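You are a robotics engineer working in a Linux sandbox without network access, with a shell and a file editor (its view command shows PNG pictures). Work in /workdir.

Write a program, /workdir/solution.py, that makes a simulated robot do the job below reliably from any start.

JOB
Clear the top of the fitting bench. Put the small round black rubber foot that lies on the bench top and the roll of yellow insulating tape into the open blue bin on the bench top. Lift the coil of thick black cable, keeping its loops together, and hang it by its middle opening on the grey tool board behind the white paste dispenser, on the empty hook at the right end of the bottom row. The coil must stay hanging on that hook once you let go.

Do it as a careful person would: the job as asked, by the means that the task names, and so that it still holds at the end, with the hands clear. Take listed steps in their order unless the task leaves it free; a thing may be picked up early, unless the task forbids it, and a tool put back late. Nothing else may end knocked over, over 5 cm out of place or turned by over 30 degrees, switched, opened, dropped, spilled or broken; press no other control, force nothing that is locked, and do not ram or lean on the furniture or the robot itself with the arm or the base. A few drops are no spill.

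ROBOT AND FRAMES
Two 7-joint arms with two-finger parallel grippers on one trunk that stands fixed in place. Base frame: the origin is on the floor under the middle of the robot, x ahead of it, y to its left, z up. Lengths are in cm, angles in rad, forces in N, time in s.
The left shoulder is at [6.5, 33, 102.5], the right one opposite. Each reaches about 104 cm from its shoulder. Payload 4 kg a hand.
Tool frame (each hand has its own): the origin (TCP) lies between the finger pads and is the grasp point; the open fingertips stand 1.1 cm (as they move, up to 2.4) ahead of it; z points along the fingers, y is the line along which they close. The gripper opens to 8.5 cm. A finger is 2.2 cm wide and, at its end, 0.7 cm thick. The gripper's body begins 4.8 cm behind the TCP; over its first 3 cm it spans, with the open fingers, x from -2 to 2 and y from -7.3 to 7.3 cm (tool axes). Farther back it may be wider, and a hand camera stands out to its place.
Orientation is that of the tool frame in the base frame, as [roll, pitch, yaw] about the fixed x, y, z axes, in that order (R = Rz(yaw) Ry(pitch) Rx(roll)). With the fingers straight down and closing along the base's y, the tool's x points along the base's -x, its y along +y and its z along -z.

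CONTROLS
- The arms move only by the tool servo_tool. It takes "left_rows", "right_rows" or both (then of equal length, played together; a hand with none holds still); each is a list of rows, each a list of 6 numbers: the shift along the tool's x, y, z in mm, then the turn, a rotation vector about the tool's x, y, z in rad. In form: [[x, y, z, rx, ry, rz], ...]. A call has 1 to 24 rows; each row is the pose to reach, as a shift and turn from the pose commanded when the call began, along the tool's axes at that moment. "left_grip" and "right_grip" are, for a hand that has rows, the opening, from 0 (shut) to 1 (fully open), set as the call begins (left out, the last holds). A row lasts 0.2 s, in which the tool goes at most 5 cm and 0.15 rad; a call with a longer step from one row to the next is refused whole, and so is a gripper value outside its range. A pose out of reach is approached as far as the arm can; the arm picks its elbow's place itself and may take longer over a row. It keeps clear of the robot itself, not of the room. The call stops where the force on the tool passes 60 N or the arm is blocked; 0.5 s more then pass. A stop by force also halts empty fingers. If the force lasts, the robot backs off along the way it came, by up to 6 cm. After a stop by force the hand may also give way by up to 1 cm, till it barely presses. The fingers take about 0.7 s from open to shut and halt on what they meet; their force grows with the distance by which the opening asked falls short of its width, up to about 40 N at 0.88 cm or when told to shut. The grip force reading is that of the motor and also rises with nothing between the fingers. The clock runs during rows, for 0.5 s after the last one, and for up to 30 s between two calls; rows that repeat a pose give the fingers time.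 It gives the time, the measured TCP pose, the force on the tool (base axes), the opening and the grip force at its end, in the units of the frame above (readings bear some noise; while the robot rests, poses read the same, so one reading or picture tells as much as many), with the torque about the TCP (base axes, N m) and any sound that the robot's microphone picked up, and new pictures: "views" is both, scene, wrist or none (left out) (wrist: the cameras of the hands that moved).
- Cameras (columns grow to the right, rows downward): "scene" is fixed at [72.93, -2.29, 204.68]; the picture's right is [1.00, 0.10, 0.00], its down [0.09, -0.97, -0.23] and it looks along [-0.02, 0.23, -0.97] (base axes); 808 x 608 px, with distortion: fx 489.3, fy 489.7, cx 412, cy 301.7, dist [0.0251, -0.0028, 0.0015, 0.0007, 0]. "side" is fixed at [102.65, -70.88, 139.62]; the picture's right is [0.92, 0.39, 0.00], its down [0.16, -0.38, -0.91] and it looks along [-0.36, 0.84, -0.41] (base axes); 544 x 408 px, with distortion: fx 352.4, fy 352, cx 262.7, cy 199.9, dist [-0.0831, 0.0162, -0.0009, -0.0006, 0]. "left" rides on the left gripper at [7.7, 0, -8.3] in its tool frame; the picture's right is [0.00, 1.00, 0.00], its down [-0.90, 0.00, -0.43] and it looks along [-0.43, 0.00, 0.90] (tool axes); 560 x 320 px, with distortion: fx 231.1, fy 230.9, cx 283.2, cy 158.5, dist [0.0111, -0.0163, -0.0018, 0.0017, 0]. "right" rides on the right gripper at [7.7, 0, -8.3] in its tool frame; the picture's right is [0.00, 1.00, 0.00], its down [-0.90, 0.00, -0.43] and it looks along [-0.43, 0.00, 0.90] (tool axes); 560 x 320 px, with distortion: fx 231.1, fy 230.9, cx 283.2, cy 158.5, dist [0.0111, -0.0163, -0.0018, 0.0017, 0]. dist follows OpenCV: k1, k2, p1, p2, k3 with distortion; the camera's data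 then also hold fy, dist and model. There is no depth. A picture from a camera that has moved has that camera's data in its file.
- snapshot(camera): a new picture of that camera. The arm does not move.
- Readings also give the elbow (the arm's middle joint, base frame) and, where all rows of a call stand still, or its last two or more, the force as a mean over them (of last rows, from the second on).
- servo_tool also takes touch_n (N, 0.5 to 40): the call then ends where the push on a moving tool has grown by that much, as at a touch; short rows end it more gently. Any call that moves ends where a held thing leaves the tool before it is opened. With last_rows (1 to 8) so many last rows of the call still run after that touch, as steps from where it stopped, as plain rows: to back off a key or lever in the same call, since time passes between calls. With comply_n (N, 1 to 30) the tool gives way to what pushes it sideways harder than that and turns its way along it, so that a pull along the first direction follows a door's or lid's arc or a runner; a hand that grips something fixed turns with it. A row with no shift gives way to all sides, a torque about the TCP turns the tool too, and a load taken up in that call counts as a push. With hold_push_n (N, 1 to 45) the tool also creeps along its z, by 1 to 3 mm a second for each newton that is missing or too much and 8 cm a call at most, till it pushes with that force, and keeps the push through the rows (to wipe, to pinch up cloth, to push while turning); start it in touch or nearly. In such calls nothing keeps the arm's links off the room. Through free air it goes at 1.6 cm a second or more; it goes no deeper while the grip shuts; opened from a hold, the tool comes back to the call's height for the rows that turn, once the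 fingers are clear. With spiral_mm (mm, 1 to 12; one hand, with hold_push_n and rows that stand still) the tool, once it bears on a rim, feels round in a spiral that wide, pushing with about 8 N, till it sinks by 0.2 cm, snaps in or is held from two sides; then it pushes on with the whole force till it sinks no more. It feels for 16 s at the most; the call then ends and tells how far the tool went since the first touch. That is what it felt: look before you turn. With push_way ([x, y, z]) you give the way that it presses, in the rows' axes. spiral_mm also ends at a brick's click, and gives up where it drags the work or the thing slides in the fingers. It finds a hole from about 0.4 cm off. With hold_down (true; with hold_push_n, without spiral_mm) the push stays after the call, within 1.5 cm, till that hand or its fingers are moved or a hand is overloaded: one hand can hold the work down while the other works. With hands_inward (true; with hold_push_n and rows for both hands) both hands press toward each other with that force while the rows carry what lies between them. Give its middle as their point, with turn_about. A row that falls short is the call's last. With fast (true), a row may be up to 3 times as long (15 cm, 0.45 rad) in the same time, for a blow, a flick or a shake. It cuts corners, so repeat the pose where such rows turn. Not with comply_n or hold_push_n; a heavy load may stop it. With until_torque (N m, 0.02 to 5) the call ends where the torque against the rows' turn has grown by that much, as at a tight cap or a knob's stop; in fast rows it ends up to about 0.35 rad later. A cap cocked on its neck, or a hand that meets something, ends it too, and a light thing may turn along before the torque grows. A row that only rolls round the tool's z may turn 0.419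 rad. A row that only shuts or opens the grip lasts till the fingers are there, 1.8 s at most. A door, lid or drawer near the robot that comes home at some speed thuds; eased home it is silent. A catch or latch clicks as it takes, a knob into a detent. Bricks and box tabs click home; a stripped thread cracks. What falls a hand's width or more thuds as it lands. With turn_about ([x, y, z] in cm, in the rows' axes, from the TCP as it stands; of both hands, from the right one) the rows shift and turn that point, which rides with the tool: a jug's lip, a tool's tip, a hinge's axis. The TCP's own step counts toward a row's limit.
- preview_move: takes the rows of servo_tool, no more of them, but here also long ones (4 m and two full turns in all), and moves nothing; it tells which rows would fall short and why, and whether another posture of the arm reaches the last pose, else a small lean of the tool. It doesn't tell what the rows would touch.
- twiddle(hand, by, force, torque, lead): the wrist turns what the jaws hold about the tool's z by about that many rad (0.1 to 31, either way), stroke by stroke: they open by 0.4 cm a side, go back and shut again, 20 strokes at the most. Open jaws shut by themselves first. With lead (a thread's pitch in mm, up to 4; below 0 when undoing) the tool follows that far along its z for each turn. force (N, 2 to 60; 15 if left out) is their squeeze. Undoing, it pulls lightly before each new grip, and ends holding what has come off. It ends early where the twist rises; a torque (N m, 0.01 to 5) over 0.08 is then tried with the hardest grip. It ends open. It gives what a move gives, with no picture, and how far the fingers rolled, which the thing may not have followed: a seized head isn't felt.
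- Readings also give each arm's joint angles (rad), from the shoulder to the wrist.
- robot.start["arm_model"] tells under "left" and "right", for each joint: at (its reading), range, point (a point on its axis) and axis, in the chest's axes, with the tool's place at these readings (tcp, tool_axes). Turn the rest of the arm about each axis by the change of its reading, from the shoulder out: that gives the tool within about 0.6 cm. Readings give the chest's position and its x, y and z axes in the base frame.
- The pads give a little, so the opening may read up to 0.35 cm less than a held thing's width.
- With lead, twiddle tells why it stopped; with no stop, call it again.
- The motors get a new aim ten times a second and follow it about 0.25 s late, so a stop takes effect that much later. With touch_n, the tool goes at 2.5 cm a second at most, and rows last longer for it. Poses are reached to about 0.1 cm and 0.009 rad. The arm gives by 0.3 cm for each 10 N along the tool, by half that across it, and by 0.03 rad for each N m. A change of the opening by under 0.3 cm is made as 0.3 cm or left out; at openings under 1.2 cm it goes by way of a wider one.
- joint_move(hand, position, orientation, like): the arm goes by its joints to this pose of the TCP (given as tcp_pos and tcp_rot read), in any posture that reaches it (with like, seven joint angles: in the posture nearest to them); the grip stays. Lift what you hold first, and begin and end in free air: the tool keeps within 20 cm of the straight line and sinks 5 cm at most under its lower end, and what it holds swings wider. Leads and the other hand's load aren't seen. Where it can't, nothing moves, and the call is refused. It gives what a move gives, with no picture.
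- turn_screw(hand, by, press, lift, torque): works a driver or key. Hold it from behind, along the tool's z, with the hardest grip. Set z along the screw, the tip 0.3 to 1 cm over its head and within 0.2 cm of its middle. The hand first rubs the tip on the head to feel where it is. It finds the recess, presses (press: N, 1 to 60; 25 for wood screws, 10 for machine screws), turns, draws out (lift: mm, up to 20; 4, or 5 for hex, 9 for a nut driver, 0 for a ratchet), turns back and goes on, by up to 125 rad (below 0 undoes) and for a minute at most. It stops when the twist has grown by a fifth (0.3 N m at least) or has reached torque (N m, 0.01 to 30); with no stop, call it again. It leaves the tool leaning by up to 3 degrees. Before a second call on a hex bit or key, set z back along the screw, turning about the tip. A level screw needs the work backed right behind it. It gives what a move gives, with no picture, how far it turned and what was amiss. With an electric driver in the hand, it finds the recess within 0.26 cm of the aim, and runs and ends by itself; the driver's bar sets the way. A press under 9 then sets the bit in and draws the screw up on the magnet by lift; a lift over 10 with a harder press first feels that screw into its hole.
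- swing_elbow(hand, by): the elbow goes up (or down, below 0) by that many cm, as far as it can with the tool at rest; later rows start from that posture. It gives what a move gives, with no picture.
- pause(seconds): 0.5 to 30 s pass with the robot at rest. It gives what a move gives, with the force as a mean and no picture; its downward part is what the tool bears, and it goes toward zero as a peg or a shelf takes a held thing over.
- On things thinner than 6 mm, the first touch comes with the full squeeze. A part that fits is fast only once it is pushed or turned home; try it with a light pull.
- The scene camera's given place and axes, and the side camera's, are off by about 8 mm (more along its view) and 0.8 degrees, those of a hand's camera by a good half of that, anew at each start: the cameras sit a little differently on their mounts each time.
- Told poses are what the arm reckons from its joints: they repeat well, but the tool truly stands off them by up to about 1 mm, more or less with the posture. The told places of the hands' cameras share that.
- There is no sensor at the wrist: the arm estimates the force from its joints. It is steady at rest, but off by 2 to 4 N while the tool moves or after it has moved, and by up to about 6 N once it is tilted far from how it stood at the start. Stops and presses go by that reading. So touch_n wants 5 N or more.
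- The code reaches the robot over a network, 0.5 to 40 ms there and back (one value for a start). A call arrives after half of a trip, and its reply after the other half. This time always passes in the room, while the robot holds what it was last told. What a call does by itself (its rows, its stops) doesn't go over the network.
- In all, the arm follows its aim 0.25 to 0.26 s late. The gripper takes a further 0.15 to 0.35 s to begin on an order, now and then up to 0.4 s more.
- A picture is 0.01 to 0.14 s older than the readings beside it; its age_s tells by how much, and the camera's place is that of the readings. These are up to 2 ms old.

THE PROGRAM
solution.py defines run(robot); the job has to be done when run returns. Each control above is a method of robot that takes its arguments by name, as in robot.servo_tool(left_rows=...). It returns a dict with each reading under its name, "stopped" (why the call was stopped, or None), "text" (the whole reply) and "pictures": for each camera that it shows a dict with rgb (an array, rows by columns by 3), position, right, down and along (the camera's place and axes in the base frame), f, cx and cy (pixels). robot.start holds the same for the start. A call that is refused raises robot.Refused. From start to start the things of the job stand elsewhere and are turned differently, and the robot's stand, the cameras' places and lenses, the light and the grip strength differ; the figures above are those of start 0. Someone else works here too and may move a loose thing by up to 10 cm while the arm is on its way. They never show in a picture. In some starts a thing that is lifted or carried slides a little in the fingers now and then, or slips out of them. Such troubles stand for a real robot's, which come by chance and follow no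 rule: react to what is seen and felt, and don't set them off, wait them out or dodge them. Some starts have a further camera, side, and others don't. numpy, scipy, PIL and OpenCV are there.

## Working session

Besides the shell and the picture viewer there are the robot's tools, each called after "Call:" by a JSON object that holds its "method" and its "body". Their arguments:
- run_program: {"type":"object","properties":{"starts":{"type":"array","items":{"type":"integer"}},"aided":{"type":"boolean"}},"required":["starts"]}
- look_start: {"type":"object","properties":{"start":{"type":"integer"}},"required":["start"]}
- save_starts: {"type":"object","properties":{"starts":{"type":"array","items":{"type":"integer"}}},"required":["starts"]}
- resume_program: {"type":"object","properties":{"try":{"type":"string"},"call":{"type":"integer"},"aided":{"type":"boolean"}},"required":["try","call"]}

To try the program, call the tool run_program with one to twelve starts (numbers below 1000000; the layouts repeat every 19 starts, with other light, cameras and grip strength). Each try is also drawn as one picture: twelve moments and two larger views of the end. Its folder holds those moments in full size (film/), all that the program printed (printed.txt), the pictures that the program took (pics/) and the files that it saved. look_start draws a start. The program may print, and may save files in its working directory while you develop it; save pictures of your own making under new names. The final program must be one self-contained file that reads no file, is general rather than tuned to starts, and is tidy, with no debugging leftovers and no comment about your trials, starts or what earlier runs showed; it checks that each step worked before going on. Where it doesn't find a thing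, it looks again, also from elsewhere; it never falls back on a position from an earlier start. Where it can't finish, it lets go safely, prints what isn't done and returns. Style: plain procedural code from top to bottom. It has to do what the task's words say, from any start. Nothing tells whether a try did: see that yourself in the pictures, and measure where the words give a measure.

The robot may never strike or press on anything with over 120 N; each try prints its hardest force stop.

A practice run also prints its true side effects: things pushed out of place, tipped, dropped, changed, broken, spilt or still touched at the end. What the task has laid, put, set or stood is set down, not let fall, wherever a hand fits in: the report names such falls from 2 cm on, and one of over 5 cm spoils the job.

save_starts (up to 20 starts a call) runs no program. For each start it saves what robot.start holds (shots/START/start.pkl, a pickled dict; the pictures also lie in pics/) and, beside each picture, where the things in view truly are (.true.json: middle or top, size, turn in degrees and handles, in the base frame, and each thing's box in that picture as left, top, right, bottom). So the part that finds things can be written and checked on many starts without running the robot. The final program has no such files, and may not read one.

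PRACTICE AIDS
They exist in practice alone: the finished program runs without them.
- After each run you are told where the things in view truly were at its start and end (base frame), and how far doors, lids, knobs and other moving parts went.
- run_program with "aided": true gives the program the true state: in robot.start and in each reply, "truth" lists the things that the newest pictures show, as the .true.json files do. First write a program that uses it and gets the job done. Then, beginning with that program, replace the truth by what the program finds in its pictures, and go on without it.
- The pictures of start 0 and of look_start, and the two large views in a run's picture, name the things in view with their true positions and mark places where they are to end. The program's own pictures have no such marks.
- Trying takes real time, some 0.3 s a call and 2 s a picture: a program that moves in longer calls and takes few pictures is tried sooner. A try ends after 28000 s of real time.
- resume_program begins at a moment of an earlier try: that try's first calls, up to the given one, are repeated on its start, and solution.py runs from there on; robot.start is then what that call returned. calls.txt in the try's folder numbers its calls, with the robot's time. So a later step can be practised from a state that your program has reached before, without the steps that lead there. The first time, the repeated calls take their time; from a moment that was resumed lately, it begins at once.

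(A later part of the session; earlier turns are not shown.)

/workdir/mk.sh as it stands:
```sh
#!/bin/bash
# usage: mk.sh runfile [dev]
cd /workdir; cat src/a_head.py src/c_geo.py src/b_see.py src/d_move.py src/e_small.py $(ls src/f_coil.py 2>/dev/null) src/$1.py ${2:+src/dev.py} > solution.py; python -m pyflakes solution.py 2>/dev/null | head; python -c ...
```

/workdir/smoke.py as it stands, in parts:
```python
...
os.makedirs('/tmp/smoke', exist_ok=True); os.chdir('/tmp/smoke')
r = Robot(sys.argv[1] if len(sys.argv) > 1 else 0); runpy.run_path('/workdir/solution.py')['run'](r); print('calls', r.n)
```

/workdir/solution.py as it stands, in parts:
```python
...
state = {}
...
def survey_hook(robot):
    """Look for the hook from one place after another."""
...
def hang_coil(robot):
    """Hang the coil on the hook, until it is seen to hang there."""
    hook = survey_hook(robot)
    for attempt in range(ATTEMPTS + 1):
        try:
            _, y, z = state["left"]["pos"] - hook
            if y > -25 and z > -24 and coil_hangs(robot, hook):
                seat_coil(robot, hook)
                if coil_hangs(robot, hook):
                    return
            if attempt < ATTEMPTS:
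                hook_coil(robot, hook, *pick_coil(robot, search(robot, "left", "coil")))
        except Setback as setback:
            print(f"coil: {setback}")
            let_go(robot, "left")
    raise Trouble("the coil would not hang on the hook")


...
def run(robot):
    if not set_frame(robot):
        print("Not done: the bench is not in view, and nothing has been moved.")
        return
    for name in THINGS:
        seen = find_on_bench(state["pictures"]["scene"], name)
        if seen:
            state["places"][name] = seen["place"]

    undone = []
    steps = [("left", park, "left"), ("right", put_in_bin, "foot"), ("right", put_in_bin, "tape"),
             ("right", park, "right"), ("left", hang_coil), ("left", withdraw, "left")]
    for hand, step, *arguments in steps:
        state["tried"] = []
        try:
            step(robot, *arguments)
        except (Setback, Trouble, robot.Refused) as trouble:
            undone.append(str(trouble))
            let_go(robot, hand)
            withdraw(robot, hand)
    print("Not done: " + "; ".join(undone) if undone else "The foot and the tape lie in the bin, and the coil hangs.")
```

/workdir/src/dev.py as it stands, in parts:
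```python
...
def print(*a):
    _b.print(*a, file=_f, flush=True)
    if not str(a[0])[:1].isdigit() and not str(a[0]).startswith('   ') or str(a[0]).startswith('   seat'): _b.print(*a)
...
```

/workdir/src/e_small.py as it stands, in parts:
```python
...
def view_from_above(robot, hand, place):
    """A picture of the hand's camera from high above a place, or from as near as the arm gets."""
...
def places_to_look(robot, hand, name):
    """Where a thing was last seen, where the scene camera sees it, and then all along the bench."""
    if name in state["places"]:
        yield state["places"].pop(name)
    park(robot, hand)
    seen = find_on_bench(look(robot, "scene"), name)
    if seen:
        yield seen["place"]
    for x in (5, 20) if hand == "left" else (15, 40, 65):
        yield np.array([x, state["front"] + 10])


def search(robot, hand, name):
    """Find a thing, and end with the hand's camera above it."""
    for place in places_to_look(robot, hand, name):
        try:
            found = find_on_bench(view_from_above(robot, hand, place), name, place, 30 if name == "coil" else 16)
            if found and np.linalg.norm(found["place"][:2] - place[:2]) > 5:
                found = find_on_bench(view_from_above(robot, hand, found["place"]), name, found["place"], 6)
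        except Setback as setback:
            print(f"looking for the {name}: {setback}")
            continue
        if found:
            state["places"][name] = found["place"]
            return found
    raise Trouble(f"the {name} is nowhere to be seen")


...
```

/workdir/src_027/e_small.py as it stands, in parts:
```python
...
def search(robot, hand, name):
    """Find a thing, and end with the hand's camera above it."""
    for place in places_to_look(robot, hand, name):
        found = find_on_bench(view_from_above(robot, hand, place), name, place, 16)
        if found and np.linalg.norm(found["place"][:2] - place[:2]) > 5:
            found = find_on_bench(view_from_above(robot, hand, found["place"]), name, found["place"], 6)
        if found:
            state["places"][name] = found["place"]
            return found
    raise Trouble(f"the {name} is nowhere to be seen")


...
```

View /workdir/v_sweep.png

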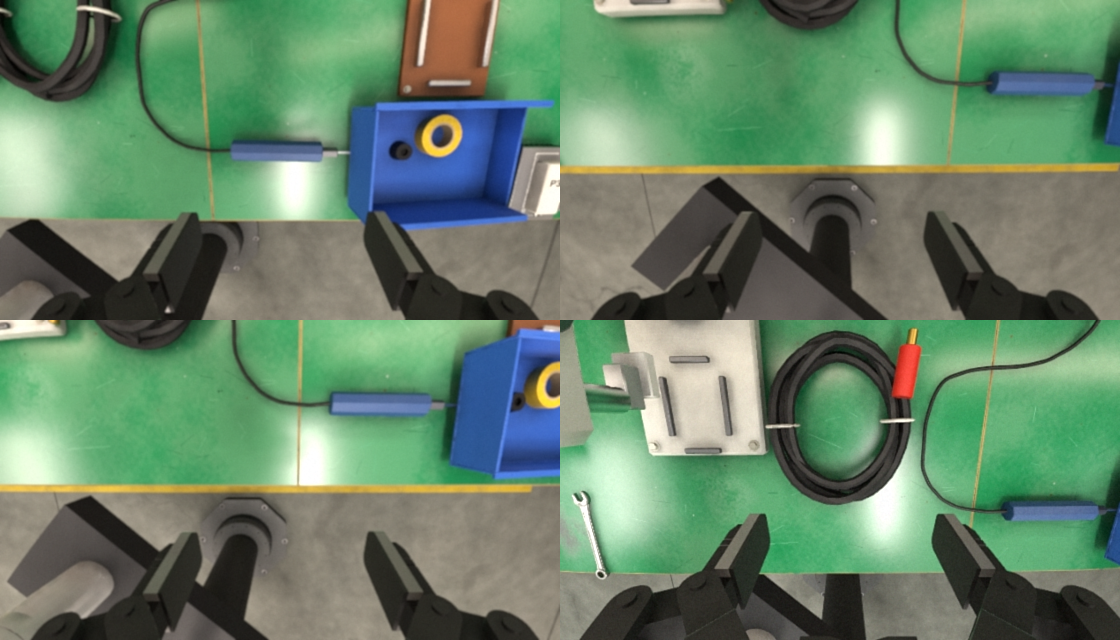

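```bash
cd /workdir && python - <<'EOF'
p='src/e_small.py'; s=open(p).read()
s=s.replace('''    for x in (5, 20) if hand == "left" else (15, 40, 65):
        yield np.array([x, state["front"] + 10])
''','''    for x, y in ((5, 10), (20, 10), (15, 30)) if hand == "left" else ((15, 10), (40, 10), (65, 10), (25, 28)):
        yield np.array([x, state["front"] + y])
''')
s=s.replace('''name, place, 30 if name == "coil" else 16)''','''name, place, 16)''')
open(p,'w').write(s)
EOF
./mk.sh z_main; awk 'length>120' solution.py; cp solution.py sol_v3.py; sed -n '/^def view_from_above/,/^# ----.*foot and tape/p' solution.py
python - <<'EOF'
s=open('/workdir/sol_v3.py').read()
s=s.replace('''    undone = []
''','''    front = state["front"]
    state["places"] = dict(foot=np.array([25, front + 28, 78.8]), coil=np.array([15, front + 50, 80.0]) * [0, 0, 1] + [35, front + 8, 0])
    undone = []
''')
s=s.replace('''    if seen:
        yield seen["place"]
''','')
s=s.replace('''        if found:
            state["places"][name] = found["place"]
''','''        print("search", name, np.round(place[:2]), found and (np.round(found["place"][:2], 1), round(found["score"], 2)))
        if found:
            state["places"][name] = found["place"]
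''')
s=s.replace('''    hook = survey_hook(robot)
''','''    hook = survey_hook(robot)
    view_from_above(robot, "left", np.array([15, state["front"] + 30]))
''')
open('/workdir/solution.py','w').write(s)
EOF
cd /workdir; python smoke.py 8 | tail -2
```

```text
def view_from_above(robot, hand, place):
    """A picture of the hand's camera from high above a place, or from as near as the arm gets."""
    withdraw(robot, hand)
    rot = leaning(0, 12) if hand == "left" else leaning(10, 28)
    x, z = (place[0] + 1, 106.0) if hand == "left" else (max(place[0] + 1, 5), 101.0)
    pos = np.array([x, max(place[1], state["front"] + 3) - 7, z])
    while wrist_distance(hand, pos, rot) > 71 and pos[1] > 30:
        pos -= [0.5, 1, 0]
    if state[hand]["width"] < 8:
        set_opening(robot, hand, 8.5)
    if np.linalg.norm(pos - state[hand]["pos"]) > 2 or np.trace(state[hand]["rot"].T @ rot) < 2.99:
        swing(robot, hand, pos, rot, OVER_BENCH[hand])
    return look(robot, hand)


def find_on_bench(picture, name, place=None, half=None, **options):
    """Find a thing that lies on the bench: near a place, or else anywhere before the robot."""
    if place is None:
        depth = 44 if name != "coil" else state["back"] - state["front"]
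        place, half = (35, state["front"] - 1 + depth / 2), (60, depth / 2)
        options["proof"] = 0.65
    return find(picture, name, np.array([place[0], place[1], BENCH_TOP + THINGS[name]["height"]]), half, **options)


def places_to_look(robot, hand, name):
    """Where a thing was last seen, where the scene camera sees it, and then all along the bench."""
    if name in state["places"]:
        yield state["places"].pop(name)
    park(robot, hand)
    seen = find_on_bench(look(robot, "scene"), name)
    if seen:
        yield seen["place"]
    for x, y in ((5, 10), (20, 10), (15, 30)) if hand == "left" else ((15, 10), (40, 10), (65, 10), (25, 28)):
        yield np.array([x, state["front"] + y])


def search(robot, hand, name):
    """Find a thing, and end with the hand's camera above it."""
    for place in places_to_look(robot, hand, name):
        try:
            found = find_on_bench(view_from_above(robot, hand, place), name, place, 16)
            if found and np.linalg.norm(found["place"][:2] - place[:2]) > 5:
                found = find_on_bench(view_from_above(robot, hand, found["place"]), name, found["place"], 6)
        except Setback as setback:
            print(f"looking for the {name}: {setback}")
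            continue
        if found:
            state["places"][name] = found["place"]
            return found
    raise Trouble(f"the {name} is nowhere to be seen")


# ---------------------------------------------------------------- foot and tape
Not done: the bin is nowhere to be seen; the bin is nowhere to be seen; the hook is not to be seen
calls 30
```

Call:
{"method": "run_program", "body": {"starts": [310,318], "aided": true}}

```text
start 310: the program ran to its end; ended at 266 s after 138 calls; force stops 0; side effects: none; picture: runs/046_start310/film.png
truly, at the start (base frame, cm): rubber foot middle [56.4, 16.1, 78.8], turned -93.0 degrees; parts bin middle [85.0, 1.6, 82.8], turned 45.0 degrees; insulating tape middle [50.3, 29.2, 78.9], turned 50.0 degrees; tied cable coil middle [59.1, 56.9, 81.2], turned -140.0 degrees; bottom right middle tool board hook top [87.6, 81.3, 117.7], turned -45.0 degrees; paste dispenser lever middle [46.6, 67.8, 116.5], turned to -0.0 degrees (shut 0.0, open 70.0); paste dispenser ram middle [42.1, 70.4, 100.0], slid to -0.0 (shut 0.0, open 6.0)
truly, at the end (base frame, cm): rubber foot middle [82.3, 6.1, 80.7], turned -78.0 degrees; parts bin middle [84.6, 2.0, 82.9], turned 47.0 degrees; insulating tape middle [87.7, 3.7, 80.4], turned 42.0 degrees; tied cable coil middle [85.7, 78.8, 110.8], turned -133.0 degrees; bottom right middle tool board hook top [87.6, 81.3, 117.7], turned -45.0 degrees; paste dispenser lever middle [46.6, 67.8, 116.5], turned to -0.0 degrees (shut 0.0, open 70.0); paste dispenser ram middle [42.1, 70.4, 100.0], slid to -0.0 (shut 0.0, open 6.0); driver cord middle [71.0, 38.5, 78.6]; electric screwdriver middle [68.4, 19.3, 79.8], turned -46.0 degrees; driver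 controller torque dial middle [86.5, 46.2, 82.0], turned to 0.0 degrees (shut 0.0, open 240.0)
truly, parts that move: paste dispenser lever turns from 0 (shut) to 70 (open) degrees: -0 at the start, -0 to -0 on the way, -0 at the end; paste dispenser ram slides from 0 (shut) to 60 (open) mm: -0 at the start, -0 to -0 on the way, -0 at the end; screwdriver bit turns from 0 (shut) to 360 (open) degrees: 0 at the start, -0.2 to 0.1 on the way, -0.2 at the end; driver controller power switch turns from 0 (shut) to 60 (open) degrees: -0 at the start, -0 to -0 on the way, -0 at the end; driver controller torque dial turns from 0 (shut) to 240 (open) degrees: 0 at the start, 0 to 0 on the way, 0 at the end
search bin [15. 60.] None
search bin [40. 60.] (array([58.6, 61.7]), 0.82)
search foot [25. 78.] None
search foot [15. 60.] (array([28.8, 51.9]), 0.95)
foot: the foot is no longer where it was
search bin [59. 62.] (array([58.6, 61.9]), 0.82)
search foot [29. 52.] (array([34.2, 55.2]), 0.95)
search bin [59. 62.] (array([58.2, 61.4]), 0.81)
search bin [58. 61.] (array([58.2, 61.4]), 0.81)
search tape [15. 60.] (array([15.1, 56.9]), 0.99)
search bin [58. 61.] (array([57.8, 61.9]), 0.81)
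search coil [35. 58.] None
search coil [ 5. 60.] None
search coil [20. 60.] None
search coil [15. 80.] (array([ 2.1, 81.7]), 0.72)
The foot and the tape lie in the bin, and the coil hangs.

start 318: the program ran to its end; ended at 268 s after 136 calls; force stops 0; side effects: none; picture: runs/046_start318/film.png
truly, at the start (base frame, cm): rubber foot middle [73.8, -1.8, 78.8], turned 97.0 degrees; parts bin middle [95.6, -9.0, 82.8], turned 45.0 degrees; insulating tape middle [61.4, 19.0, 78.9], turned 101.0 degrees; tied cable coil middle [51.1, 35.6, 81.2], turned 135.0 degrees; bottom right middle tool board hook top [98.2, 70.7, 117.7], turned -45.0 degrees; paste dispenser lever middle [57.2, 57.2, 116.5], turned to -0.0 degrees (shut 0.0, open 70.0)
truly, at the end (base frame, cm): rubber foot middle [92.4, -6.6, 80.7], turned 106.0 degrees; parts bin middle [95.0, -9.5, 82.9], turned 47.0 degrees; insulating tape middle [98.8, -8.7, 80.2], turned 55.0 degrees; tied cable coil middle [96.7, 68.1, 110.3], turned 37.0 degrees; bottom right middle tool board hook top [98.2, 70.7, 117.7], turned -45.0 degrees; paste dispenser lever middle [57.2, 57.2, 116.5], turned to -0.0 degrees (shut 0.0, open 70.0); paste dispenser ram middle [52.7, 59.8, 100.0], slid to -0.0 (shut 0.0, open 6.0); driver cord middle [81.7, 27.8, 78.6]; electric screwdriver middle [79.1, 8.4, 79.8], turned -45.0 degrees; driver controller torque dial middle [97.1, 35.6, 82.0], turned to 0.0 degrees (shut 0.0, open 240.0)
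truly, parts that move: paste dispenser lever turns from 0 (shut) to 70 (open) degrees: -0 at the start, -0 to -0 on the way, -0 at the end; paste dispenser ram slides from 0 (shut) to 60 (open) mm: -0 at the start, -0 to -0 on the way, -0 at the end; screwdriver bit turns from 0 (shut) to 360 (open) degrees: 0 at the start, 0 to 0 on the way, 0 at the end; driver controller torque dial turns from 0 (shut) to 240 (open) degrees: 0 at the start, 0 to 0 on the way, 0 at the end; driver controller power switch turns from 0 (shut) to 60 (open) degrees: -0 at the start, -0 to -0 on the way, -0 at the end
search bin [15. 59.] None
search bin [40. 59.] None
search bin [65. 59.] (array([74.1, 60.5]), 0.82)
search foot [25. 77.] None
search foot [15. 59.] None
search foot [40. 59.] (array([54. , 50.9]), 0.8)
search bin [74. 60.] (array([74.1, 60.5]), 0.81)
search bin [74. 60.] (array([74.1, 60.5]), 0.81)
search tape [15. 59.] (array([30.6, 56.9]), 0.99)
search bin [74. 60.] (array([73.8, 60. ]), 0.8)
search coil [35. 57.] None
search coil [ 5. 59.] (array([11. , 61.1]), 0.8)
coil: it is no longer where it was
search coil [11. 61.] (array([ 4.2, 60.5]), 0.77)
The foot and the tape lie in the bin, and the coil hangs.
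```

```bash
cd /workdir && ./mk.sh z_main && cmp solution.py sol_v3.py && grep -n "print(" solution.py
```

```text
539:            print(f"looking for the {name}: {setback}")
663:            print(f"{name}: {setback}")
708:            print(f"hook: {setback}")
861:            print(f"coil: {setback}")
883:        print("Not done: the bench is not in view, and nothing has been moved.")
901:    print("Not done: " + "; ".join(undone) if undone else "The foot and the tape lie in the bin, and the coil hangs.")
```

Call:
{"method": "run_program", "body": {"starts": [132,133,134,135,136,137,138,139,140,141,142,143]}}

```text
start 132: the program ran to its end; ended at 219 s after 99 calls; force stops 0; side effects: none; picture: runs/047_start132/film.png
truly, at the start (base frame, cm): rubber foot middle [60.3, 14.8, 78.8], turned 60.0 degrees; parts bin middle [88.6, -2.0, 82.8], turned 45.0 degrees; insulating tape middle [52.0, 23.7, 78.9], turned 45.0 degrees; tied cable coil middle [44.3, 43.0, 81.2], turned 40.0 degrees; bottom right middle tool board hook top [91.1, 77.8, 117.7], turned -45.0 degrees; paste dispenser lever middle [50.1, 64.3, 116.5], turned to -0.0 degrees (shut 0.0, open 70.0); paste dispenser ram middle [45.6, 66.8, 100.0], slid to -0.0 (shut 0.0, open 6.0)
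truly, at the end (base frame, cm): rubber foot middle [84.8, 0.5, 80.7], turned 67.0 degrees; parts bin middle [87.9, -2.1, 82.9], turned 44.0 degrees; insulating tape middle [91.2, -1.5, 80.3], turned 35.0 degrees; tied cable coil middle [89.3, 75.2, 110.3], turned 44.0 degrees; bottom right middle tool board hook top [91.1, 77.8, 117.7], turned -45.0 degrees; paste dispenser lever middle [50.1, 64.3, 116.5], turned to -0.0 degrees (shut 0.0, open 70.0); paste dispenser ram middle [45.6, 66.8, 100.0], slid to -0.0 (shut 0.0, open 6.0); driver cord middle [74.6, 35.0, 78.6]; electric screwdriver middle [72.1, 15.6, 79.8], turned -46.0 degrees
truly, parts that move: paste dispenser lever turns from 0 (shut) to 70 (open) degrees: -0 at the start, -0 to -0 on the way, -0 at the end; paste dispenser ram slides from 0 (shut) to 60 (open) mm: -0 at the start, -0 to -0 on the way, -0 at the end; screwdriver bit turns from 0 (shut) to 360 (open) degrees: 0 at the start, 0 to 1.7 on the way, 1.7 at the end; driver controller torque dial turns from 0 (shut) to 240 (open) degrees: 0 at the start, 0 to 0 on the way, 0 at the end; driver controller power switch turns from 0 (shut) to 60 (open) degrees: -0 at the start, -0 to -0 on the way, -0 at the end
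The foot and the tape lie in the bin, and the coil hangs.

start 133: the program ran to its end; ended at 218 s after 99 calls; force stops 0; side effects: none; picture: runs/047_start133/film.png
truly, at the start (base frame, cm): rubber foot middle [62.9, 13.0, 78.8], turned 26.0 degrees; parts bin middle [95.6, -9.0, 82.8], turned 45.0 degrees; insulating tape middle [70.1, 4.3, 78.9], turned 135.0 degrees; tied cable coil middle [51.1, 35.6, 81.2], turned 135.0 degrees; bottom right middle tool board hook top [98.2, 70.7, 117.7], turned -45.0 degrees; paste dispenser lever middle [57.2, 57.2, 116.5], turned to -0.0 degrees (shut 0.0, open 70.0); paste dispenser ram middle [52.7, 59.8, 100.0], slid to -0.0 (shut 0.0, open 6.0)
truly, at the end (base frame, cm): rubber foot middle [92.4, -5.5, 80.7], turned 33.0 degrees; parts bin middle [95.2, -9.3, 82.8], turned 43.0 degrees; insulating tape middle [97.8, -7.4, 80.4], turned 105.0 degrees; tied cable coil middle [96.5, 68.0, 110.4], turned 34.0 degrees; bottom right middle tool board hook top [98.2, 70.7, 117.7], turned -45.0 degrees; paste dispenser lever middle [57.2, 57.2, 116.5], turned to -0.0 degrees (shut 0.0, open 70.0); paste dispenser ram middle [52.7, 59.8, 100.0], slid to -0.0 (shut 0.0, open 6.0); driver cord middle [81.7, 27.9, 78.7]; electric screwdriver middle [79.2, 8.5, 79.8], turned -46.0 degrees; driver controller torque dial middle [97.1, 35.6, 82.0], turned to 0.0 degrees (shut 0.0, open 240.0)
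truly, parts that move: paste dispenser lever turns from 0 (shut) to 70 (open) degrees: -0 at the start, -0 to -0 on the way, -0 at the end; paste dispenser ram slides from 0 (shut) to 60 (open) mm: -0 at the start, -0 to -0 on the way, -0 at the end; screwdriver bit turns from 0 (shut) to 360 (open) degrees: 0 at the start, 0 to 0.1 on the way, 0.1 at the end; driver controller torque dial turns from 0 (shut) to 240 (open) degrees: 0 at the start, 0 to 0 on the way, 0 at the end; driver controller power switch turns from 0 (shut) to 60 (open) degrees: -0 at the start, -0 to -0 on the way, -0 at the end
The foot and the tape lie in the bin, and the coil hangs.

start 134: the program ran to its end; ended at 204 s after 99 calls; force stops 0; side effects: none; picture: runs/047_start134/film.png
truly, at the start (base frame, cm): rubber foot middle [72.8, 4.9, 78.8], turned -70.0 degrees; parts bin middle [88.6, -2.0, 82.8], turned 45.0 degrees; insulating tape middle [52.0, 23.7, 78.9], turned 45.0 degrees; tied cable coil middle [39.7, 45.8, 81.2], turned -55.0 degrees; bottom right middle tool board hook top [91.1, 77.8, 117.7], turned -45.0 degrees; paste dispenser lever middle [50.1, 64.3, 116.5], turned to -0.0 degrees (shut 0.0, open 70.0); paste dispenser ram middle [45.6, 66.8, 100.0], slid to -0.0 (shut 0.0, open 6.0)
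truly, at the end (base frame, cm): rubber foot middle [84.5, 1.7, 80.8], turned -3.0 degrees; parts bin middle [88.0, -2.0, 82.8], turned 43.0 degrees; insulating tape middle [89.9, -0.2, 80.4], turned 43.0 degrees; tied cable coil middle [89.2, 74.9, 110.5], turned -138.0 degrees; bottom right middle tool board hook top [91.1, 77.8, 117.7], turned -45.0 degrees; paste dispenser lever middle [50.1, 64.3, 116.5], turned to -0.0 degrees (shut 0.0, open 70.0); paste dispenser ram middle [45.6, 66.8, 100.0], slid to -0.0 (shut 0.0, open 6.0); driver cord middle [74.5, 35.0, 78.6]; electric screwdriver middle [71.8, 15.7, 79.8], turned -45.0 degrees; driver controller torque dial middle [90.1, 42.7, 82.0], turned to 0.0 degrees (shut 0.0, open 240.0)
truly, parts that move: paste dispenser lever turns from 0 (shut) to 70 (open) degrees: -0 at the start, -0 to -0 on the way, -0 at the end; paste dispenser ram slides from 0 (shut) to 60 (open) mm: -0 at the start, -0 to -0 on the way, -0 at the end; screwdriver bit turns from 0 (shut) to 360 (open) degrees: 0 at the start, 0 to 0.3 on the way, 0.2 at the end; driver controller power switch turns from 0 (shut) to 60 (open) degrees: -0 at the start, -0 to -0 on the way, -0 at the end; driver controller torque dial turns from 0 (shut) to 240 (open) degrees: 0 at the start, 0 to 0 on the way, 0 at the end
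The foot and the tape lie in the bin, and the coil hangs.

start 135: the program ran to its end; ended at 214 s after 98 calls; force stops 0; side effects: none; picture: runs/047_start135/film.png
truly, at the start (base frame, cm): rubber foot middle [64.1, 8.2, 78.8], turned 151.0 degrees; parts bin middle [88.6, -2.0, 82.8], turned 45.0 degrees; insulating tape middle [58.5, 22.3, 78.9], turned -13.0 degrees; tied cable coil middle [43.2, 40.3, 81.2], turned 43.0 degrees; bottom right middle tool board hook top [91.1, 77.8, 117.7], turned -45.0 degrees; paste dispenser lever middle [50.1, 64.3, 116.5], turned to -0.0 degrees (shut 0.0, open 70.0); paste dispenser ram middle [45.6, 66.8, 100.0], slid to -0.0 (shut 0.0, open 6.0)
truly, at the end (base frame, cm): rubber foot middle [84.4, 1.3, 80.8], turned 157.0 degrees; parts bin middle [87.8, -2.1, 82.9], turned 44.0 degrees; insulating tape middle [90.9, 0.3, 80.4], turned -14.0 degrees; tied cable coil middle [89.3, 75.0, 110.4], turned 44.0 degrees; bottom right middle tool board hook top [91.1, 77.8, 117.7], turned -45.0 degrees; paste dispenser lever middle [50.1, 64.3, 116.5], turned to -0.0 degrees (shut 0.0, open 70.0); paste dispenser ram middle [45.6, 66.8, 100.0], slid to -0.0 (shut 0.0, open 6.0); driver cord middle [74.6, 35.0, 78.6]; electric screwdriver middle [72.0, 15.5, 79.8], turned -46.0 degrees; driver controller torque dial middle [90.1, 42.7, 82.0], turned to 0.0 degrees (shut 0.0, open 240.0)
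truly, parts that move: paste dispenser lever turns from 0 (shut) to 70 (open) degrees: -0 at the start, -0 to -0 on the way, -0 at the end; paste dispenser ram slides from 0 (shut) to 60 (open) mm: -0 at the start, -0 to -0 on the way, -0 at the end; screwdriver bit turns from 0 (shut) to 360 (open) degrees: 0 at the start, 0 to 0.1 on the way, 0 at the end; driver controller power switch turns from 0 (shut) to 60 (open) degrees: -0 at the start, -0 to -0 on the way, -0 at the end; driver controller torque dial turns from 0 (shut) to 240 (open) degrees: 0 at the start, 0 to 0 on the way, 0 at the end
The foot and the tape lie in the bin, and the coil hangs.

start 136: the program ran to its end; ended at 236 s after 112 calls; force stops 0; side effects: none; picture: runs/047_start136/film.png
truly, at the start (base frame, cm): rubber foot middle [61.9, 11.5, 78.8], turned -33.0 degrees; parts bin middle [88.6, -2.0, 82.8], turned 45.0 degrees; insulating tape middle [57.7, 18.2, 78.9], turned 86.0 degrees; tied cable coil middle [46.3, 41.2, 81.2], turned -129.0 degrees; bottom right middle tool board hook top [91.1, 77.8, 117.7], turned -45.0 degrees; paste dispenser lever middle [50.1, 64.3, 116.5], turned to -0.0 degrees (shut 0.0, open 70.0); paste dispenser ram middle [45.6, 66.8, 100.0], slid to -0.0 (shut 0.0, open 6.0)
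truly, at the end (base frame, cm): rubber foot middle [84.8, 1.8, 80.8], turned -26.0 degrees; parts bin middle [88.0, -1.9, 82.9], turned 44.0 degrees; insulating tape middle [90.5, 0.6, 80.4], turned 84.0 degrees; tied cable coil middle [89.5, 75.3, 110.3], turned -136.0 degrees; bottom right middle tool board hook top [91.1, 77.8, 117.7], turned -45.0 degrees; paste dispenser lever middle [50.1, 64.3, 116.5], turned to -0.0 degrees (shut 0.0, open 70.0); paste dispenser ram middle [45.6, 66.8, 100.0], slid to -0.0 (shut 0.0, open 6.0); driver cord middle [74.6, 35.0, 78.6]; electric screwdriver middle [71.9, 15.7, 79.8], turned -46.0 degrees; driver controller torque dial middle [90.1, 42.7, 82.0], turned to 0.0 degrees (shut 0.0, open 240.0)
truly, parts that move: paste dispenser lever turns from 0 (shut) to 70 (open) degrees: -0 at the start, -0 to -0 on the way, -0 at the end; paste dispenser ram slides from 0 (shut) to 60 (open) mm: -0 at the start, -0 to -0 on the way, -0 at the end; screwdriver bit turns from 0 (shut) to 360 (open) degrees: 0 at the start, 0 to 0.7 on the way, 0.7 at the end; driver controller power switch turns from 0 (shut) to 60 (open) degrees: -0 at the start, -0 to -0 on the way, -0 at the end; driver controller torque dial turns from 0 (shut) to 240 (open) degrees: 0 at the start, 0 to 0 on the way, 0 at the end
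foot: the foot is no longer where it was
The foot and the tape lie in the bin, and the coil hangs.

start 137: the program ran to its end; ended at 232 s after 112 calls; force stops 0; side effects: none; picture: runs/047_start137/film.png
truly, at the start (base frame, cm): rubber foot middle [60.5, 13.1, 78.8], turned 49.0 degrees; parts bin middle [88.6, -2.0, 82.8], turned 45.0 degrees; insulating tape middle [55.7, 19.7, 78.9], turned 171.0 degrees; tied cable coil middle [50.1, 43.3, 81.2], turned 127.0 degrees; bottom right middle tool board hook top [91.1, 77.8, 117.7], turned -45.0 degrees; paste dispenser lever middle [50.1, 64.3, 116.5], turned to -0.0 degrees (shut 0.0, open 70.0); paste dispenser ram middle [45.6, 66.8, 100.0], slid to -0.0 (shut 0.0, open 6.0)
truly, at the end (base frame, cm): rubber foot middle [84.6, 1.5, 80.7], turned 50.0 degrees; parts bin middle [88.0, -1.8, 82.9], turned 45.0 degrees; insulating tape middle [90.2, 0.0, 80.4], turned 168.0 degrees; tied cable coil middle [89.4, 75.3, 110.3], turned 44.0 degrees; bottom right middle tool board hook top [91.1, 77.8, 117.7], turned -45.0 degrees; paste dispenser lever middle [50.1, 64.3, 116.5], turned to -0.0 degrees (shut 0.0, open 70.0); paste dispenser ram middle [45.6, 66.8, 100.0], slid to -0.0 (shut 0.0, open 6.0); driver cord middle [74.5, 35.0, 78.6]; electric screwdriver middle [71.8, 15.7, 79.8], turned -45.0 degrees; driver controller torque dial middle [90.1, 42.7, 82.0], turned to 0.0 degrees (shut 0.0, open 240.0)
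truly, parts that move: paste dispenser lever turns from 0 (shut) to 70 (open) degrees: -0 at the start, -0 to -0 on the way, -0 at the end; paste dispenser ram slides from 0 (shut) to 60 (open) mm: -0 at the start, -0 to -0 on the way, -0 at the end; screwdriver bit turns from 0 (shut) to 360 (open) degrees: 0 at the start, 0 to 2.3 on the way, 2.2 at the end; driver controller torque dial turns from 0 (shut) to 240 (open) degrees: 0 at the start, 0 to 0 on the way, 0 at the end; driver controller power switch turns from 0 (shut) to 60 (open) degrees: -0 at the start, -0 to -0 on the way, -0 at the end
foot: the foot is no longer where it was
The foot and the tape lie in the bin, and the coil hangs.

start 138: the program ran to its end; ended at 297 s after 144 calls; force stops 0; side effects: none; picture: runs/047_start138/film.png
truly, at the start (base frame, cm): rubber foot middle [57.8, 19.3, 78.8], turned -123.0 degrees; parts bin middle [88.6, -2.0, 82.8], turned 45.0 degrees; insulating tape middle [50.4, 24.8, 78.9], turned -42.0 degrees; tied cable coil middle [44.1, 42.7, 81.2], turned 135.0 degrees; bottom right middle tool board hook top [91.1, 77.8, 117.7], turned -45.0 degrees; paste dispenser lever middle [50.1, 64.3, 116.5], turned to -0.0 degrees (shut 0.0, open 70.0); paste dispenser ram middle [45.6, 66.8, 100.0], slid to -0.0 (shut 0.0, open 6.0)
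truly, at the end (base frame, cm): rubber foot middle [85.4, 2.1, 80.7], turned -114.0 degrees; parts bin middle [88.3, -1.7, 82.9], turned 44.0 degrees; insulating tape middle [91.5, 0.3, 80.4], turned -53.0 degrees; tied cable coil middle [89.1, 75.1, 110.4], turned 44.0 degrees; bottom right middle tool board hook top [91.1, 77.8, 117.7], turned -45.0 degrees; paste dispenser lever middle [50.1, 64.3, 116.5], turned to -0.0 degrees (shut 0.0, open 70.0); paste dispenser ram middle [45.6, 66.8, 100.0], slid to -0.0 (shut 0.0, open 6.0); driver cord middle [74.6, 34.9, 78.7]; electric screwdriver middle [72.1, 15.5, 79.8], turned -45.0 degrees; driver controller torque dial middle [90.1, 42.7, 82.0], turned to 0.0 degrees (shut 0.0, open 240.0)
truly, parts that move: paste dispenser lever turns from 0 (shut) to 70 (open) degrees: -0 at the start, -0 to -0 on the way, -0 at the end; paste dispenser ram slides from 0 (shut) to 60 (open) mm: -0 at the start, -0 to -0 on the way, -0 at the end; screwdriver bit turns from 0 (shut) to 360 (open) degrees: 0 at the start, 0 to 0.3 on the way, 0.3 at the end; driver controller torque dial turns from 0 (shut) to 240 (open) degrees: 0 at the start, 0 to 0 on the way, 0 at the end; driver controller power switch turns from 0 (shut) to 60 (open) degrees: -0 at the start, -0 to -0 on the way, -0 at the end
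foot: the foot is no longer where it was
coil: it has slipped out of the fingers
coil: it has slipped out of the fingers
The foot and the tape lie in the bin, and the coil hangs.

start 139: the program ran to its end; ended at 217 s after 99 calls; force stops 0; side effects: none; picture: runs/047_start139/film.png
truly, at the start (base frame, cm): rubber foot middle [56.4, 16.1, 78.8], turned -93.0 degrees; parts bin middle [85.0, 1.6, 82.8], turned 45.0 degrees; insulating tape middle [50.3, 29.2, 78.9], turned 50.0 degrees; tied cable coil middle [59.1, 56.9, 81.2], turned -140.0 degrees; bottom right middle tool board hook top [87.6, 81.3, 117.7], turned -45.0 degrees; paste dispenser lever middle [46.6, 67.8, 116.5], turned to -0.0 degrees (shut 0.0, open 70.0); paste dispenser ram middle [42.1, 70.4, 100.0], slid to -0.0 (shut 0.0, open 6.0)
truly, at the end (base frame, cm): rubber foot middle [82.1, 6.1, 80.7], turned -75.0 degrees; parts bin middle [84.9, 1.9, 82.8], turned 47.0 degrees; insulating tape middle [87.5, 4.5, 80.4], turned 49.0 degrees; tied cable coil middle [86.0, 79.1, 110.3], turned -145.0 degrees; bottom right middle tool board hook top [87.6, 81.3, 117.7], turned -45.0 degrees; paste dispenser lever middle [46.6, 67.8, 116.5], turned to -0.0 degrees (shut 0.0, open 70.0); paste dispenser ram middle [42.1, 70.4, 100.0], slid to -0.0 (shut 0.0, open 6.0); driver cord middle [71.0, 38.6, 78.7]; electric screwdriver middle [68.3, 19.3, 79.8], turned -46.0 degrees; driver controller torque dial middle [86.5, 46.2, 82.0], turned to 0.0 degrees (shut 0.0, open 240.0)
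truly, parts that move: paste dispenser lever turns from 0 (shut) to 70 (open) degrees: -0 at the start, -0 to -0 on the way, -0 at the end; paste dispenser ram slides from 0 (shut) to 60 (open) mm: -0 at the start, -0 to -0 on the way, -0 at the end; screwdriver bit turns from 0 (shut) to 360 (open) degrees: 0 at the start, 0 to 0.6 on the way, 0.5 at the end; driver controller torque dial turns from 0 (shut) to 240 (open) degrees: 0 at the start, 0 to 0 on the way, 0 at the end; driver controller power switch turns from 0 (shut) to 60 (open) degrees: -0 at the start, -0 to -0 on the way, -0 at the end
The foot and the tape lie in the bin, and the coil hangs.

start 140: the program ran to its end; ended at 209 s after 99 calls; force stops 0; side effects: none; picture: runs/047_start140/film.png
truly, at the start (base frame, cm): rubber foot middle [67.2, 4.1, 78.8], turned 46.0 degrees; parts bin middle [92.1, -5.5, 82.8], turned 45.0 degrees; insulating tape middle [63.9, 14.4, 78.9], turned 45.0 degrees; tied cable coil middle [42.8, 39.4, 81.2], turned 43.0 degrees; bottom right middle tool board hook top [94.7, 74.2, 117.7], turned -45.0 degrees; paste dispenser lever middle [53.7, 60.7, 116.5], turned to -0.0 degrees (shut 0.0, open 70.0); paste dispenser ram middle [49.2, 63.3, 100.0], slid to -0.0 (shut 0.0, open 6.0)
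truly, at the end (base frame, cm): rubber foot middle [89.1, -2.0, 80.7], turned 53.0 degrees; parts bin middle [91.6, -5.7, 82.8], turned 43.0 degrees; insulating tape middle [94.3, -5.0, 80.3], turned 27.0 degrees; tied cable coil middle [92.9, 71.2, 111.5], turned -31.0 degrees; bottom right middle tool board hook top [94.7, 74.2, 117.7], turned -45.0 degrees; paste dispenser lever middle [53.7, 60.7, 116.5], turned to -0.0 degrees (shut 0.0, open 70.0); paste dispenser ram middle [49.2, 63.3, 100.0], slid to -0.0 (shut 0.0, open 6.0); driver cord middle [78.1, 31.4, 78.6]; electric screwdriver middle [75.6, 12.1, 79.8], turned -46.0 degrees; driver controller torque dial middle [93.6, 39.1, 82.0], turned to 0.0 degrees (shut 0.0, open 240.0)
truly, parts that move: paste dispenser lever turns from 0 (shut) to 70 (open) degrees: -0 at the start, -0 to -0 on the way, -0 at the end; paste dispenser ram slides from 0 (shut) to 60 (open) mm: -0 at the start, -0 to -0 on the way, -0 at the end; screwdriver bit turns from 0 (shut) to 360 (open) degrees: 0 at the start, 0 to 0.3 on the way, 0.2 at the end; driver controller power switch turns from 0 (shut) to 60 (open) degrees: -0 at the start, -0 to -0 on the way, -0 at the end; driver controller torque dial turns from 0 (shut) to 240 (open) degrees: 0 at the start, 0 to 0 on the way, 0 at the end
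The foot and the tape lie in the bin, and the coil hangs.

start 141: the program ran to its end; ended at 208 s after 99 calls; force stops 0; side effects: none; picture: runs/047_start141/film.png
truly, at the start (base frame, cm): rubber foot middle [65.4, 7.4, 78.8], turned -113.0 degrees; parts bin middle [88.6, -2.0, 82.8], turned 45.0 degrees; insulating tape middle [54.0, 23.3, 78.9], turned 126.0 degrees; tied cable coil middle [43.0, 43.9, 81.2], turned 107.0 degrees; bottom right middle tool board hook top [91.1, 77.8, 117.7], turned -45.0 degrees; paste dispenser lever middle [50.1, 64.3, 116.5], turned to -0.0 degrees (shut 0.0, open 70.0); paste dispenser ram middle [45.6, 66.8, 100.0], slid to -0.0 (shut 0.0, open 6.0)
truly, at the end (base frame, cm): rubber foot middle [85.1, 0.5, 80.7], turned -105.0 degrees; parts bin middle [88.2, -1.9, 82.9], turned 45.0 degrees; insulating tape middle [91.9, -1.1, 80.3], turned 113.0 degrees; tied cable coil middle [89.6, 75.0, 110.3], turned 30.0 degrees; bottom right middle tool board hook top [91.1, 77.8, 117.7], turned -45.0 degrees; paste dispenser lever middle [50.1, 64.3, 116.5], turned to -0.0 degrees (shut 0.0, open 70.0); paste dispenser ram middle [45.6, 66.8, 100.0], slid to -0.0 (shut 0.0, open 6.0); driver cord middle [74.6, 34.9, 78.7]; electric screwdriver middle [72.0, 15.6, 79.8], turned -45.0 degrees; driver controller torque dial middle [90.1, 42.7, 82.0], turned to 0.0 degrees (shut 0.0, open 240.0)
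truly, parts that move: paste dispenser lever turns from 0 (shut) to 70 (open) degrees: -0 at the start, -0 to -0 on the way, -0 at the end; paste dispenser ram slides from 0 (shut) to 60 (open) mm: -0 at the start, -0 to -0 on the way, -0 at the end; screwdriver bit turns from 0 (shut) to 360 (open) degrees: 0 at the start, 0 to 0.2 on the way, 0 at the end; driver controller power switch turns from 0 (shut) to 60 (open) degrees: -0 at the start, -0 to -0 on the way, -0 at the end; driver controller torque dial turns from 0 (shut) to 240 (open) degrees: 0 at the start, 0 to 0 on the way, 0 at the end
The foot and the tape lie in the bin, and the coil hangs.

start 142: the program ran to its end; ended at 234 s after 109 calls; force stops 0; side effects: none; picture: runs/047_start142/film.png
truly, at the start (base frame, cm): rubber foot middle [68.3, 4.4, 78.8], turned -51.0 degrees; parts bin middle [88.6, -2.0, 82.8], turned 45.0 degrees; insulating tape middle [54.0, 23.0, 78.9], turned -31.0 degrees; tied cable coil middle [42.6, 43.7, 81.2], turned -27.0 degrees; bottom right middle tool board hook top [91.2, 77.8, 117.7], turned -45.0 degrees; paste dispenser lever middle [50.1, 64.3, 116.5], turned to -0.0 degrees (shut 0.0, open 70.0)
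truly, at the end (base frame, cm): rubber foot middle [85.9, 2.4, 80.7], turned -33.0 degrees; parts bin middle [88.7, -1.4, 82.9], turned 48.0 degrees; insulating tape middle [91.4, -0.3, 80.3], turned -59.0 degrees; tied cable coil middle [89.6, 74.9, 110.8], turned -128.0 degrees; bottom right middle tool board hook top [91.2, 77.8, 117.7], turned -45.0 degrees; paste dispenser lever middle [50.1, 64.3, 116.5], turned to -0.0 degrees (shut 0.0, open 70.0); paste dispenser ram middle [45.6, 66.8, 100.0], slid to -0.0 (shut 0.0, open 6.0); driver cord middle [74.6, 34.9, 78.7]; electric screwdriver middle [72.1, 15.5, 79.8], turned -45.0 degrees; driver controller torque dial middle [90.1, 42.7, 82.0], turned to 0.0 degrees (shut 0.0, open 240.0)
truly, parts that move: paste dispenser lever turns from 0 (shut) to 70 (open) degrees: -0 at the start, -0 to -0 on the way, -0 at the end; paste dispenser ram slides from 0 (shut) to 60 (open) mm: -0 at the start, -0 to -0 on the way, -0 at the end; screwdriver bit turns from 0 (shut) to 360 (open) degrees: 0 at the start, 0 to 5.1 on the way, 5 at the end; driver controller power switch turns from 0 (shut) to 60 (open) degrees: -0 at the start, -0 to -0 on the way, -0 at the end; driver controller torque dial turns from 0 (shut) to 240 (open) degrees: 0 at the start, 0 to 0 on the way, 0 at the end
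tape: the tape is no longer where it was
The foot and the tape lie in the bin, and the coil hangs.

start 143: the program ran to its end; ended at 219 s after 99 calls; force stops 0; side effects: none; picture: runs/047_start143/film.png
truly, at the start (base frame, cm): rubber foot middle [48.6, 23.0, 78.8], turned -57.0 degrees; parts bin middle [88.6, -2.0, 82.8], turned 45.0 degrees; insulating tape middle [63.9, 12.2, 78.9], turned -128.0 degrees; tied cable coil middle [56.9, 48.6, 81.2], turned -137.0 degrees; bottom right middle tool board hook top [91.1, 77.8, 117.7], turned -45.0 degrees; paste dispenser lever middle [50.1, 64.3, 116.5], turned to -0.0 degrees (shut 0.0, open 70.0); paste dispenser ram middle [45.6, 66.8, 100.0], slid to -0.0 (shut 0.0, open 6.0)
truly, at the end (base frame, cm): rubber foot middle [86.0, 1.4, 80.7], turned -35.0 degrees; parts bin middle [88.4, -1.8, 82.9], turned 46.0 degrees; insulating tape middle [91.4, -1.1, 80.3], turned -141.0 degrees; tied cable coil middle [89.6, 75.4, 110.3], turned -141.0 degrees; bottom right middle tool board hook top [91.1, 77.8, 117.7], turned -45.0 degrees; paste dispenser lever middle [50.1, 64.3, 116.5], turned to -0.0 degrees (shut 0.0, open 70.0); paste dispenser ram middle [45.6, 66.8, 100.0], slid to -0.0 (shut 0.0, open 6.0); driver cord middle [74.6, 34.9, 78.6]; electric screwdriver middle [72.0, 15.6, 79.8], turned -45.0 degrees; driver controller torque dial middle [90.1, 42.7, 82.0], turned to 0.0 degrees (shut 0.0, open 240.0)
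truly, parts that move: paste dispenser lever turns from 0 (shut) to 70 (open) degrees: -0 at the start, -0 to -0 on the way, -0 at the end; paste dispenser ram slides from 0 (shut) to 60 (open) mm: -0 at the start, -0 to -0 on the way, -0 at the end; screwdriver bit turns from 0 (shut) to 360 (open) degrees: 0 at the start, -0.2 to 0 on the way, -0.2 at the end; driver controller torque dial turns from 0 (shut) to 240 (open) degrees: 0 at the start, 0 to 0 on the way, 0 at the end; driver controller power switch turns from 0 (shut) to 60 (open) degrees: -0 at the start, -0 to -0 on the way, -0 at the end
The foot and the tape lie in the bin, and the coil hangs.
```

View /workdir/runs/047_start138/film.png

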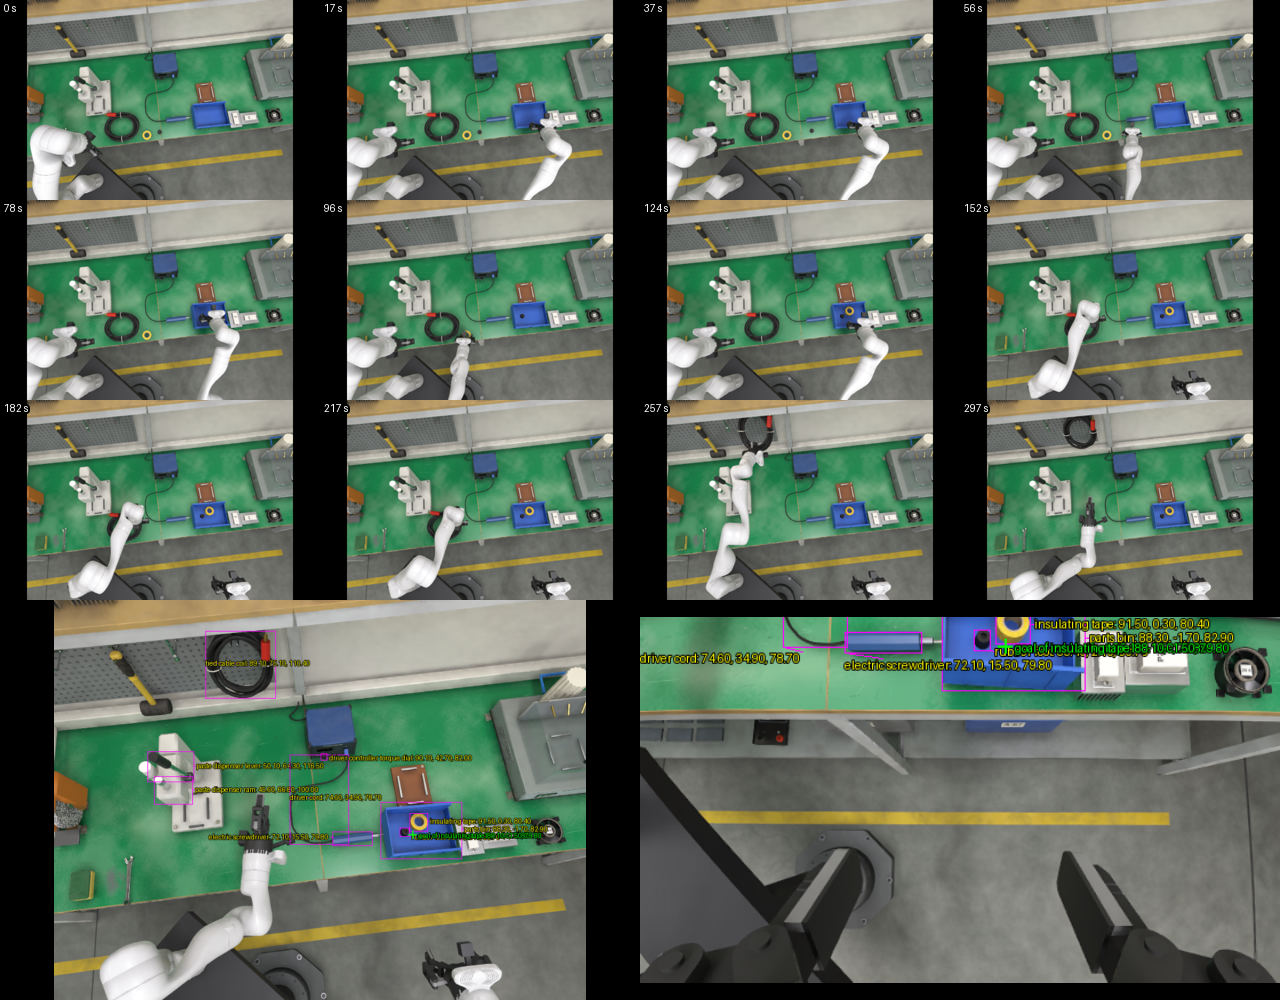

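```bash
cd /workdir && python - <<'EOF'
from PIL import Image, ImageDraw
import glob, numpy as np
L=[];R=[]
for d in sorted(glob.glob('runs/047_start*')):
    f=sorted(glob.glob(d+'/pics/*_left.png'))[-1]
    a=Image.open(f).convert('RGB').crop((140,0,420,320))
    g=sorted(glob.glob(d+'/pics/*_right.png'))[-1]
    b=Image.open(g).convert('RGB').crop((140,0,420,210))
    t=Image.new('RGB',(280,530)); t.paste(a,(0,0)); t.paste(b,(0,320))
    ImageDraw.Draw(t).text((4,4),d[-3:],fill=(255,255,0))
    L.append(np.array(t))
Image.fromarray(np.vstack([np.hstack(L[:6]),np.hstack(L[6:])])).save('v_end047.png')
EOF
```

```text
(no output)
```

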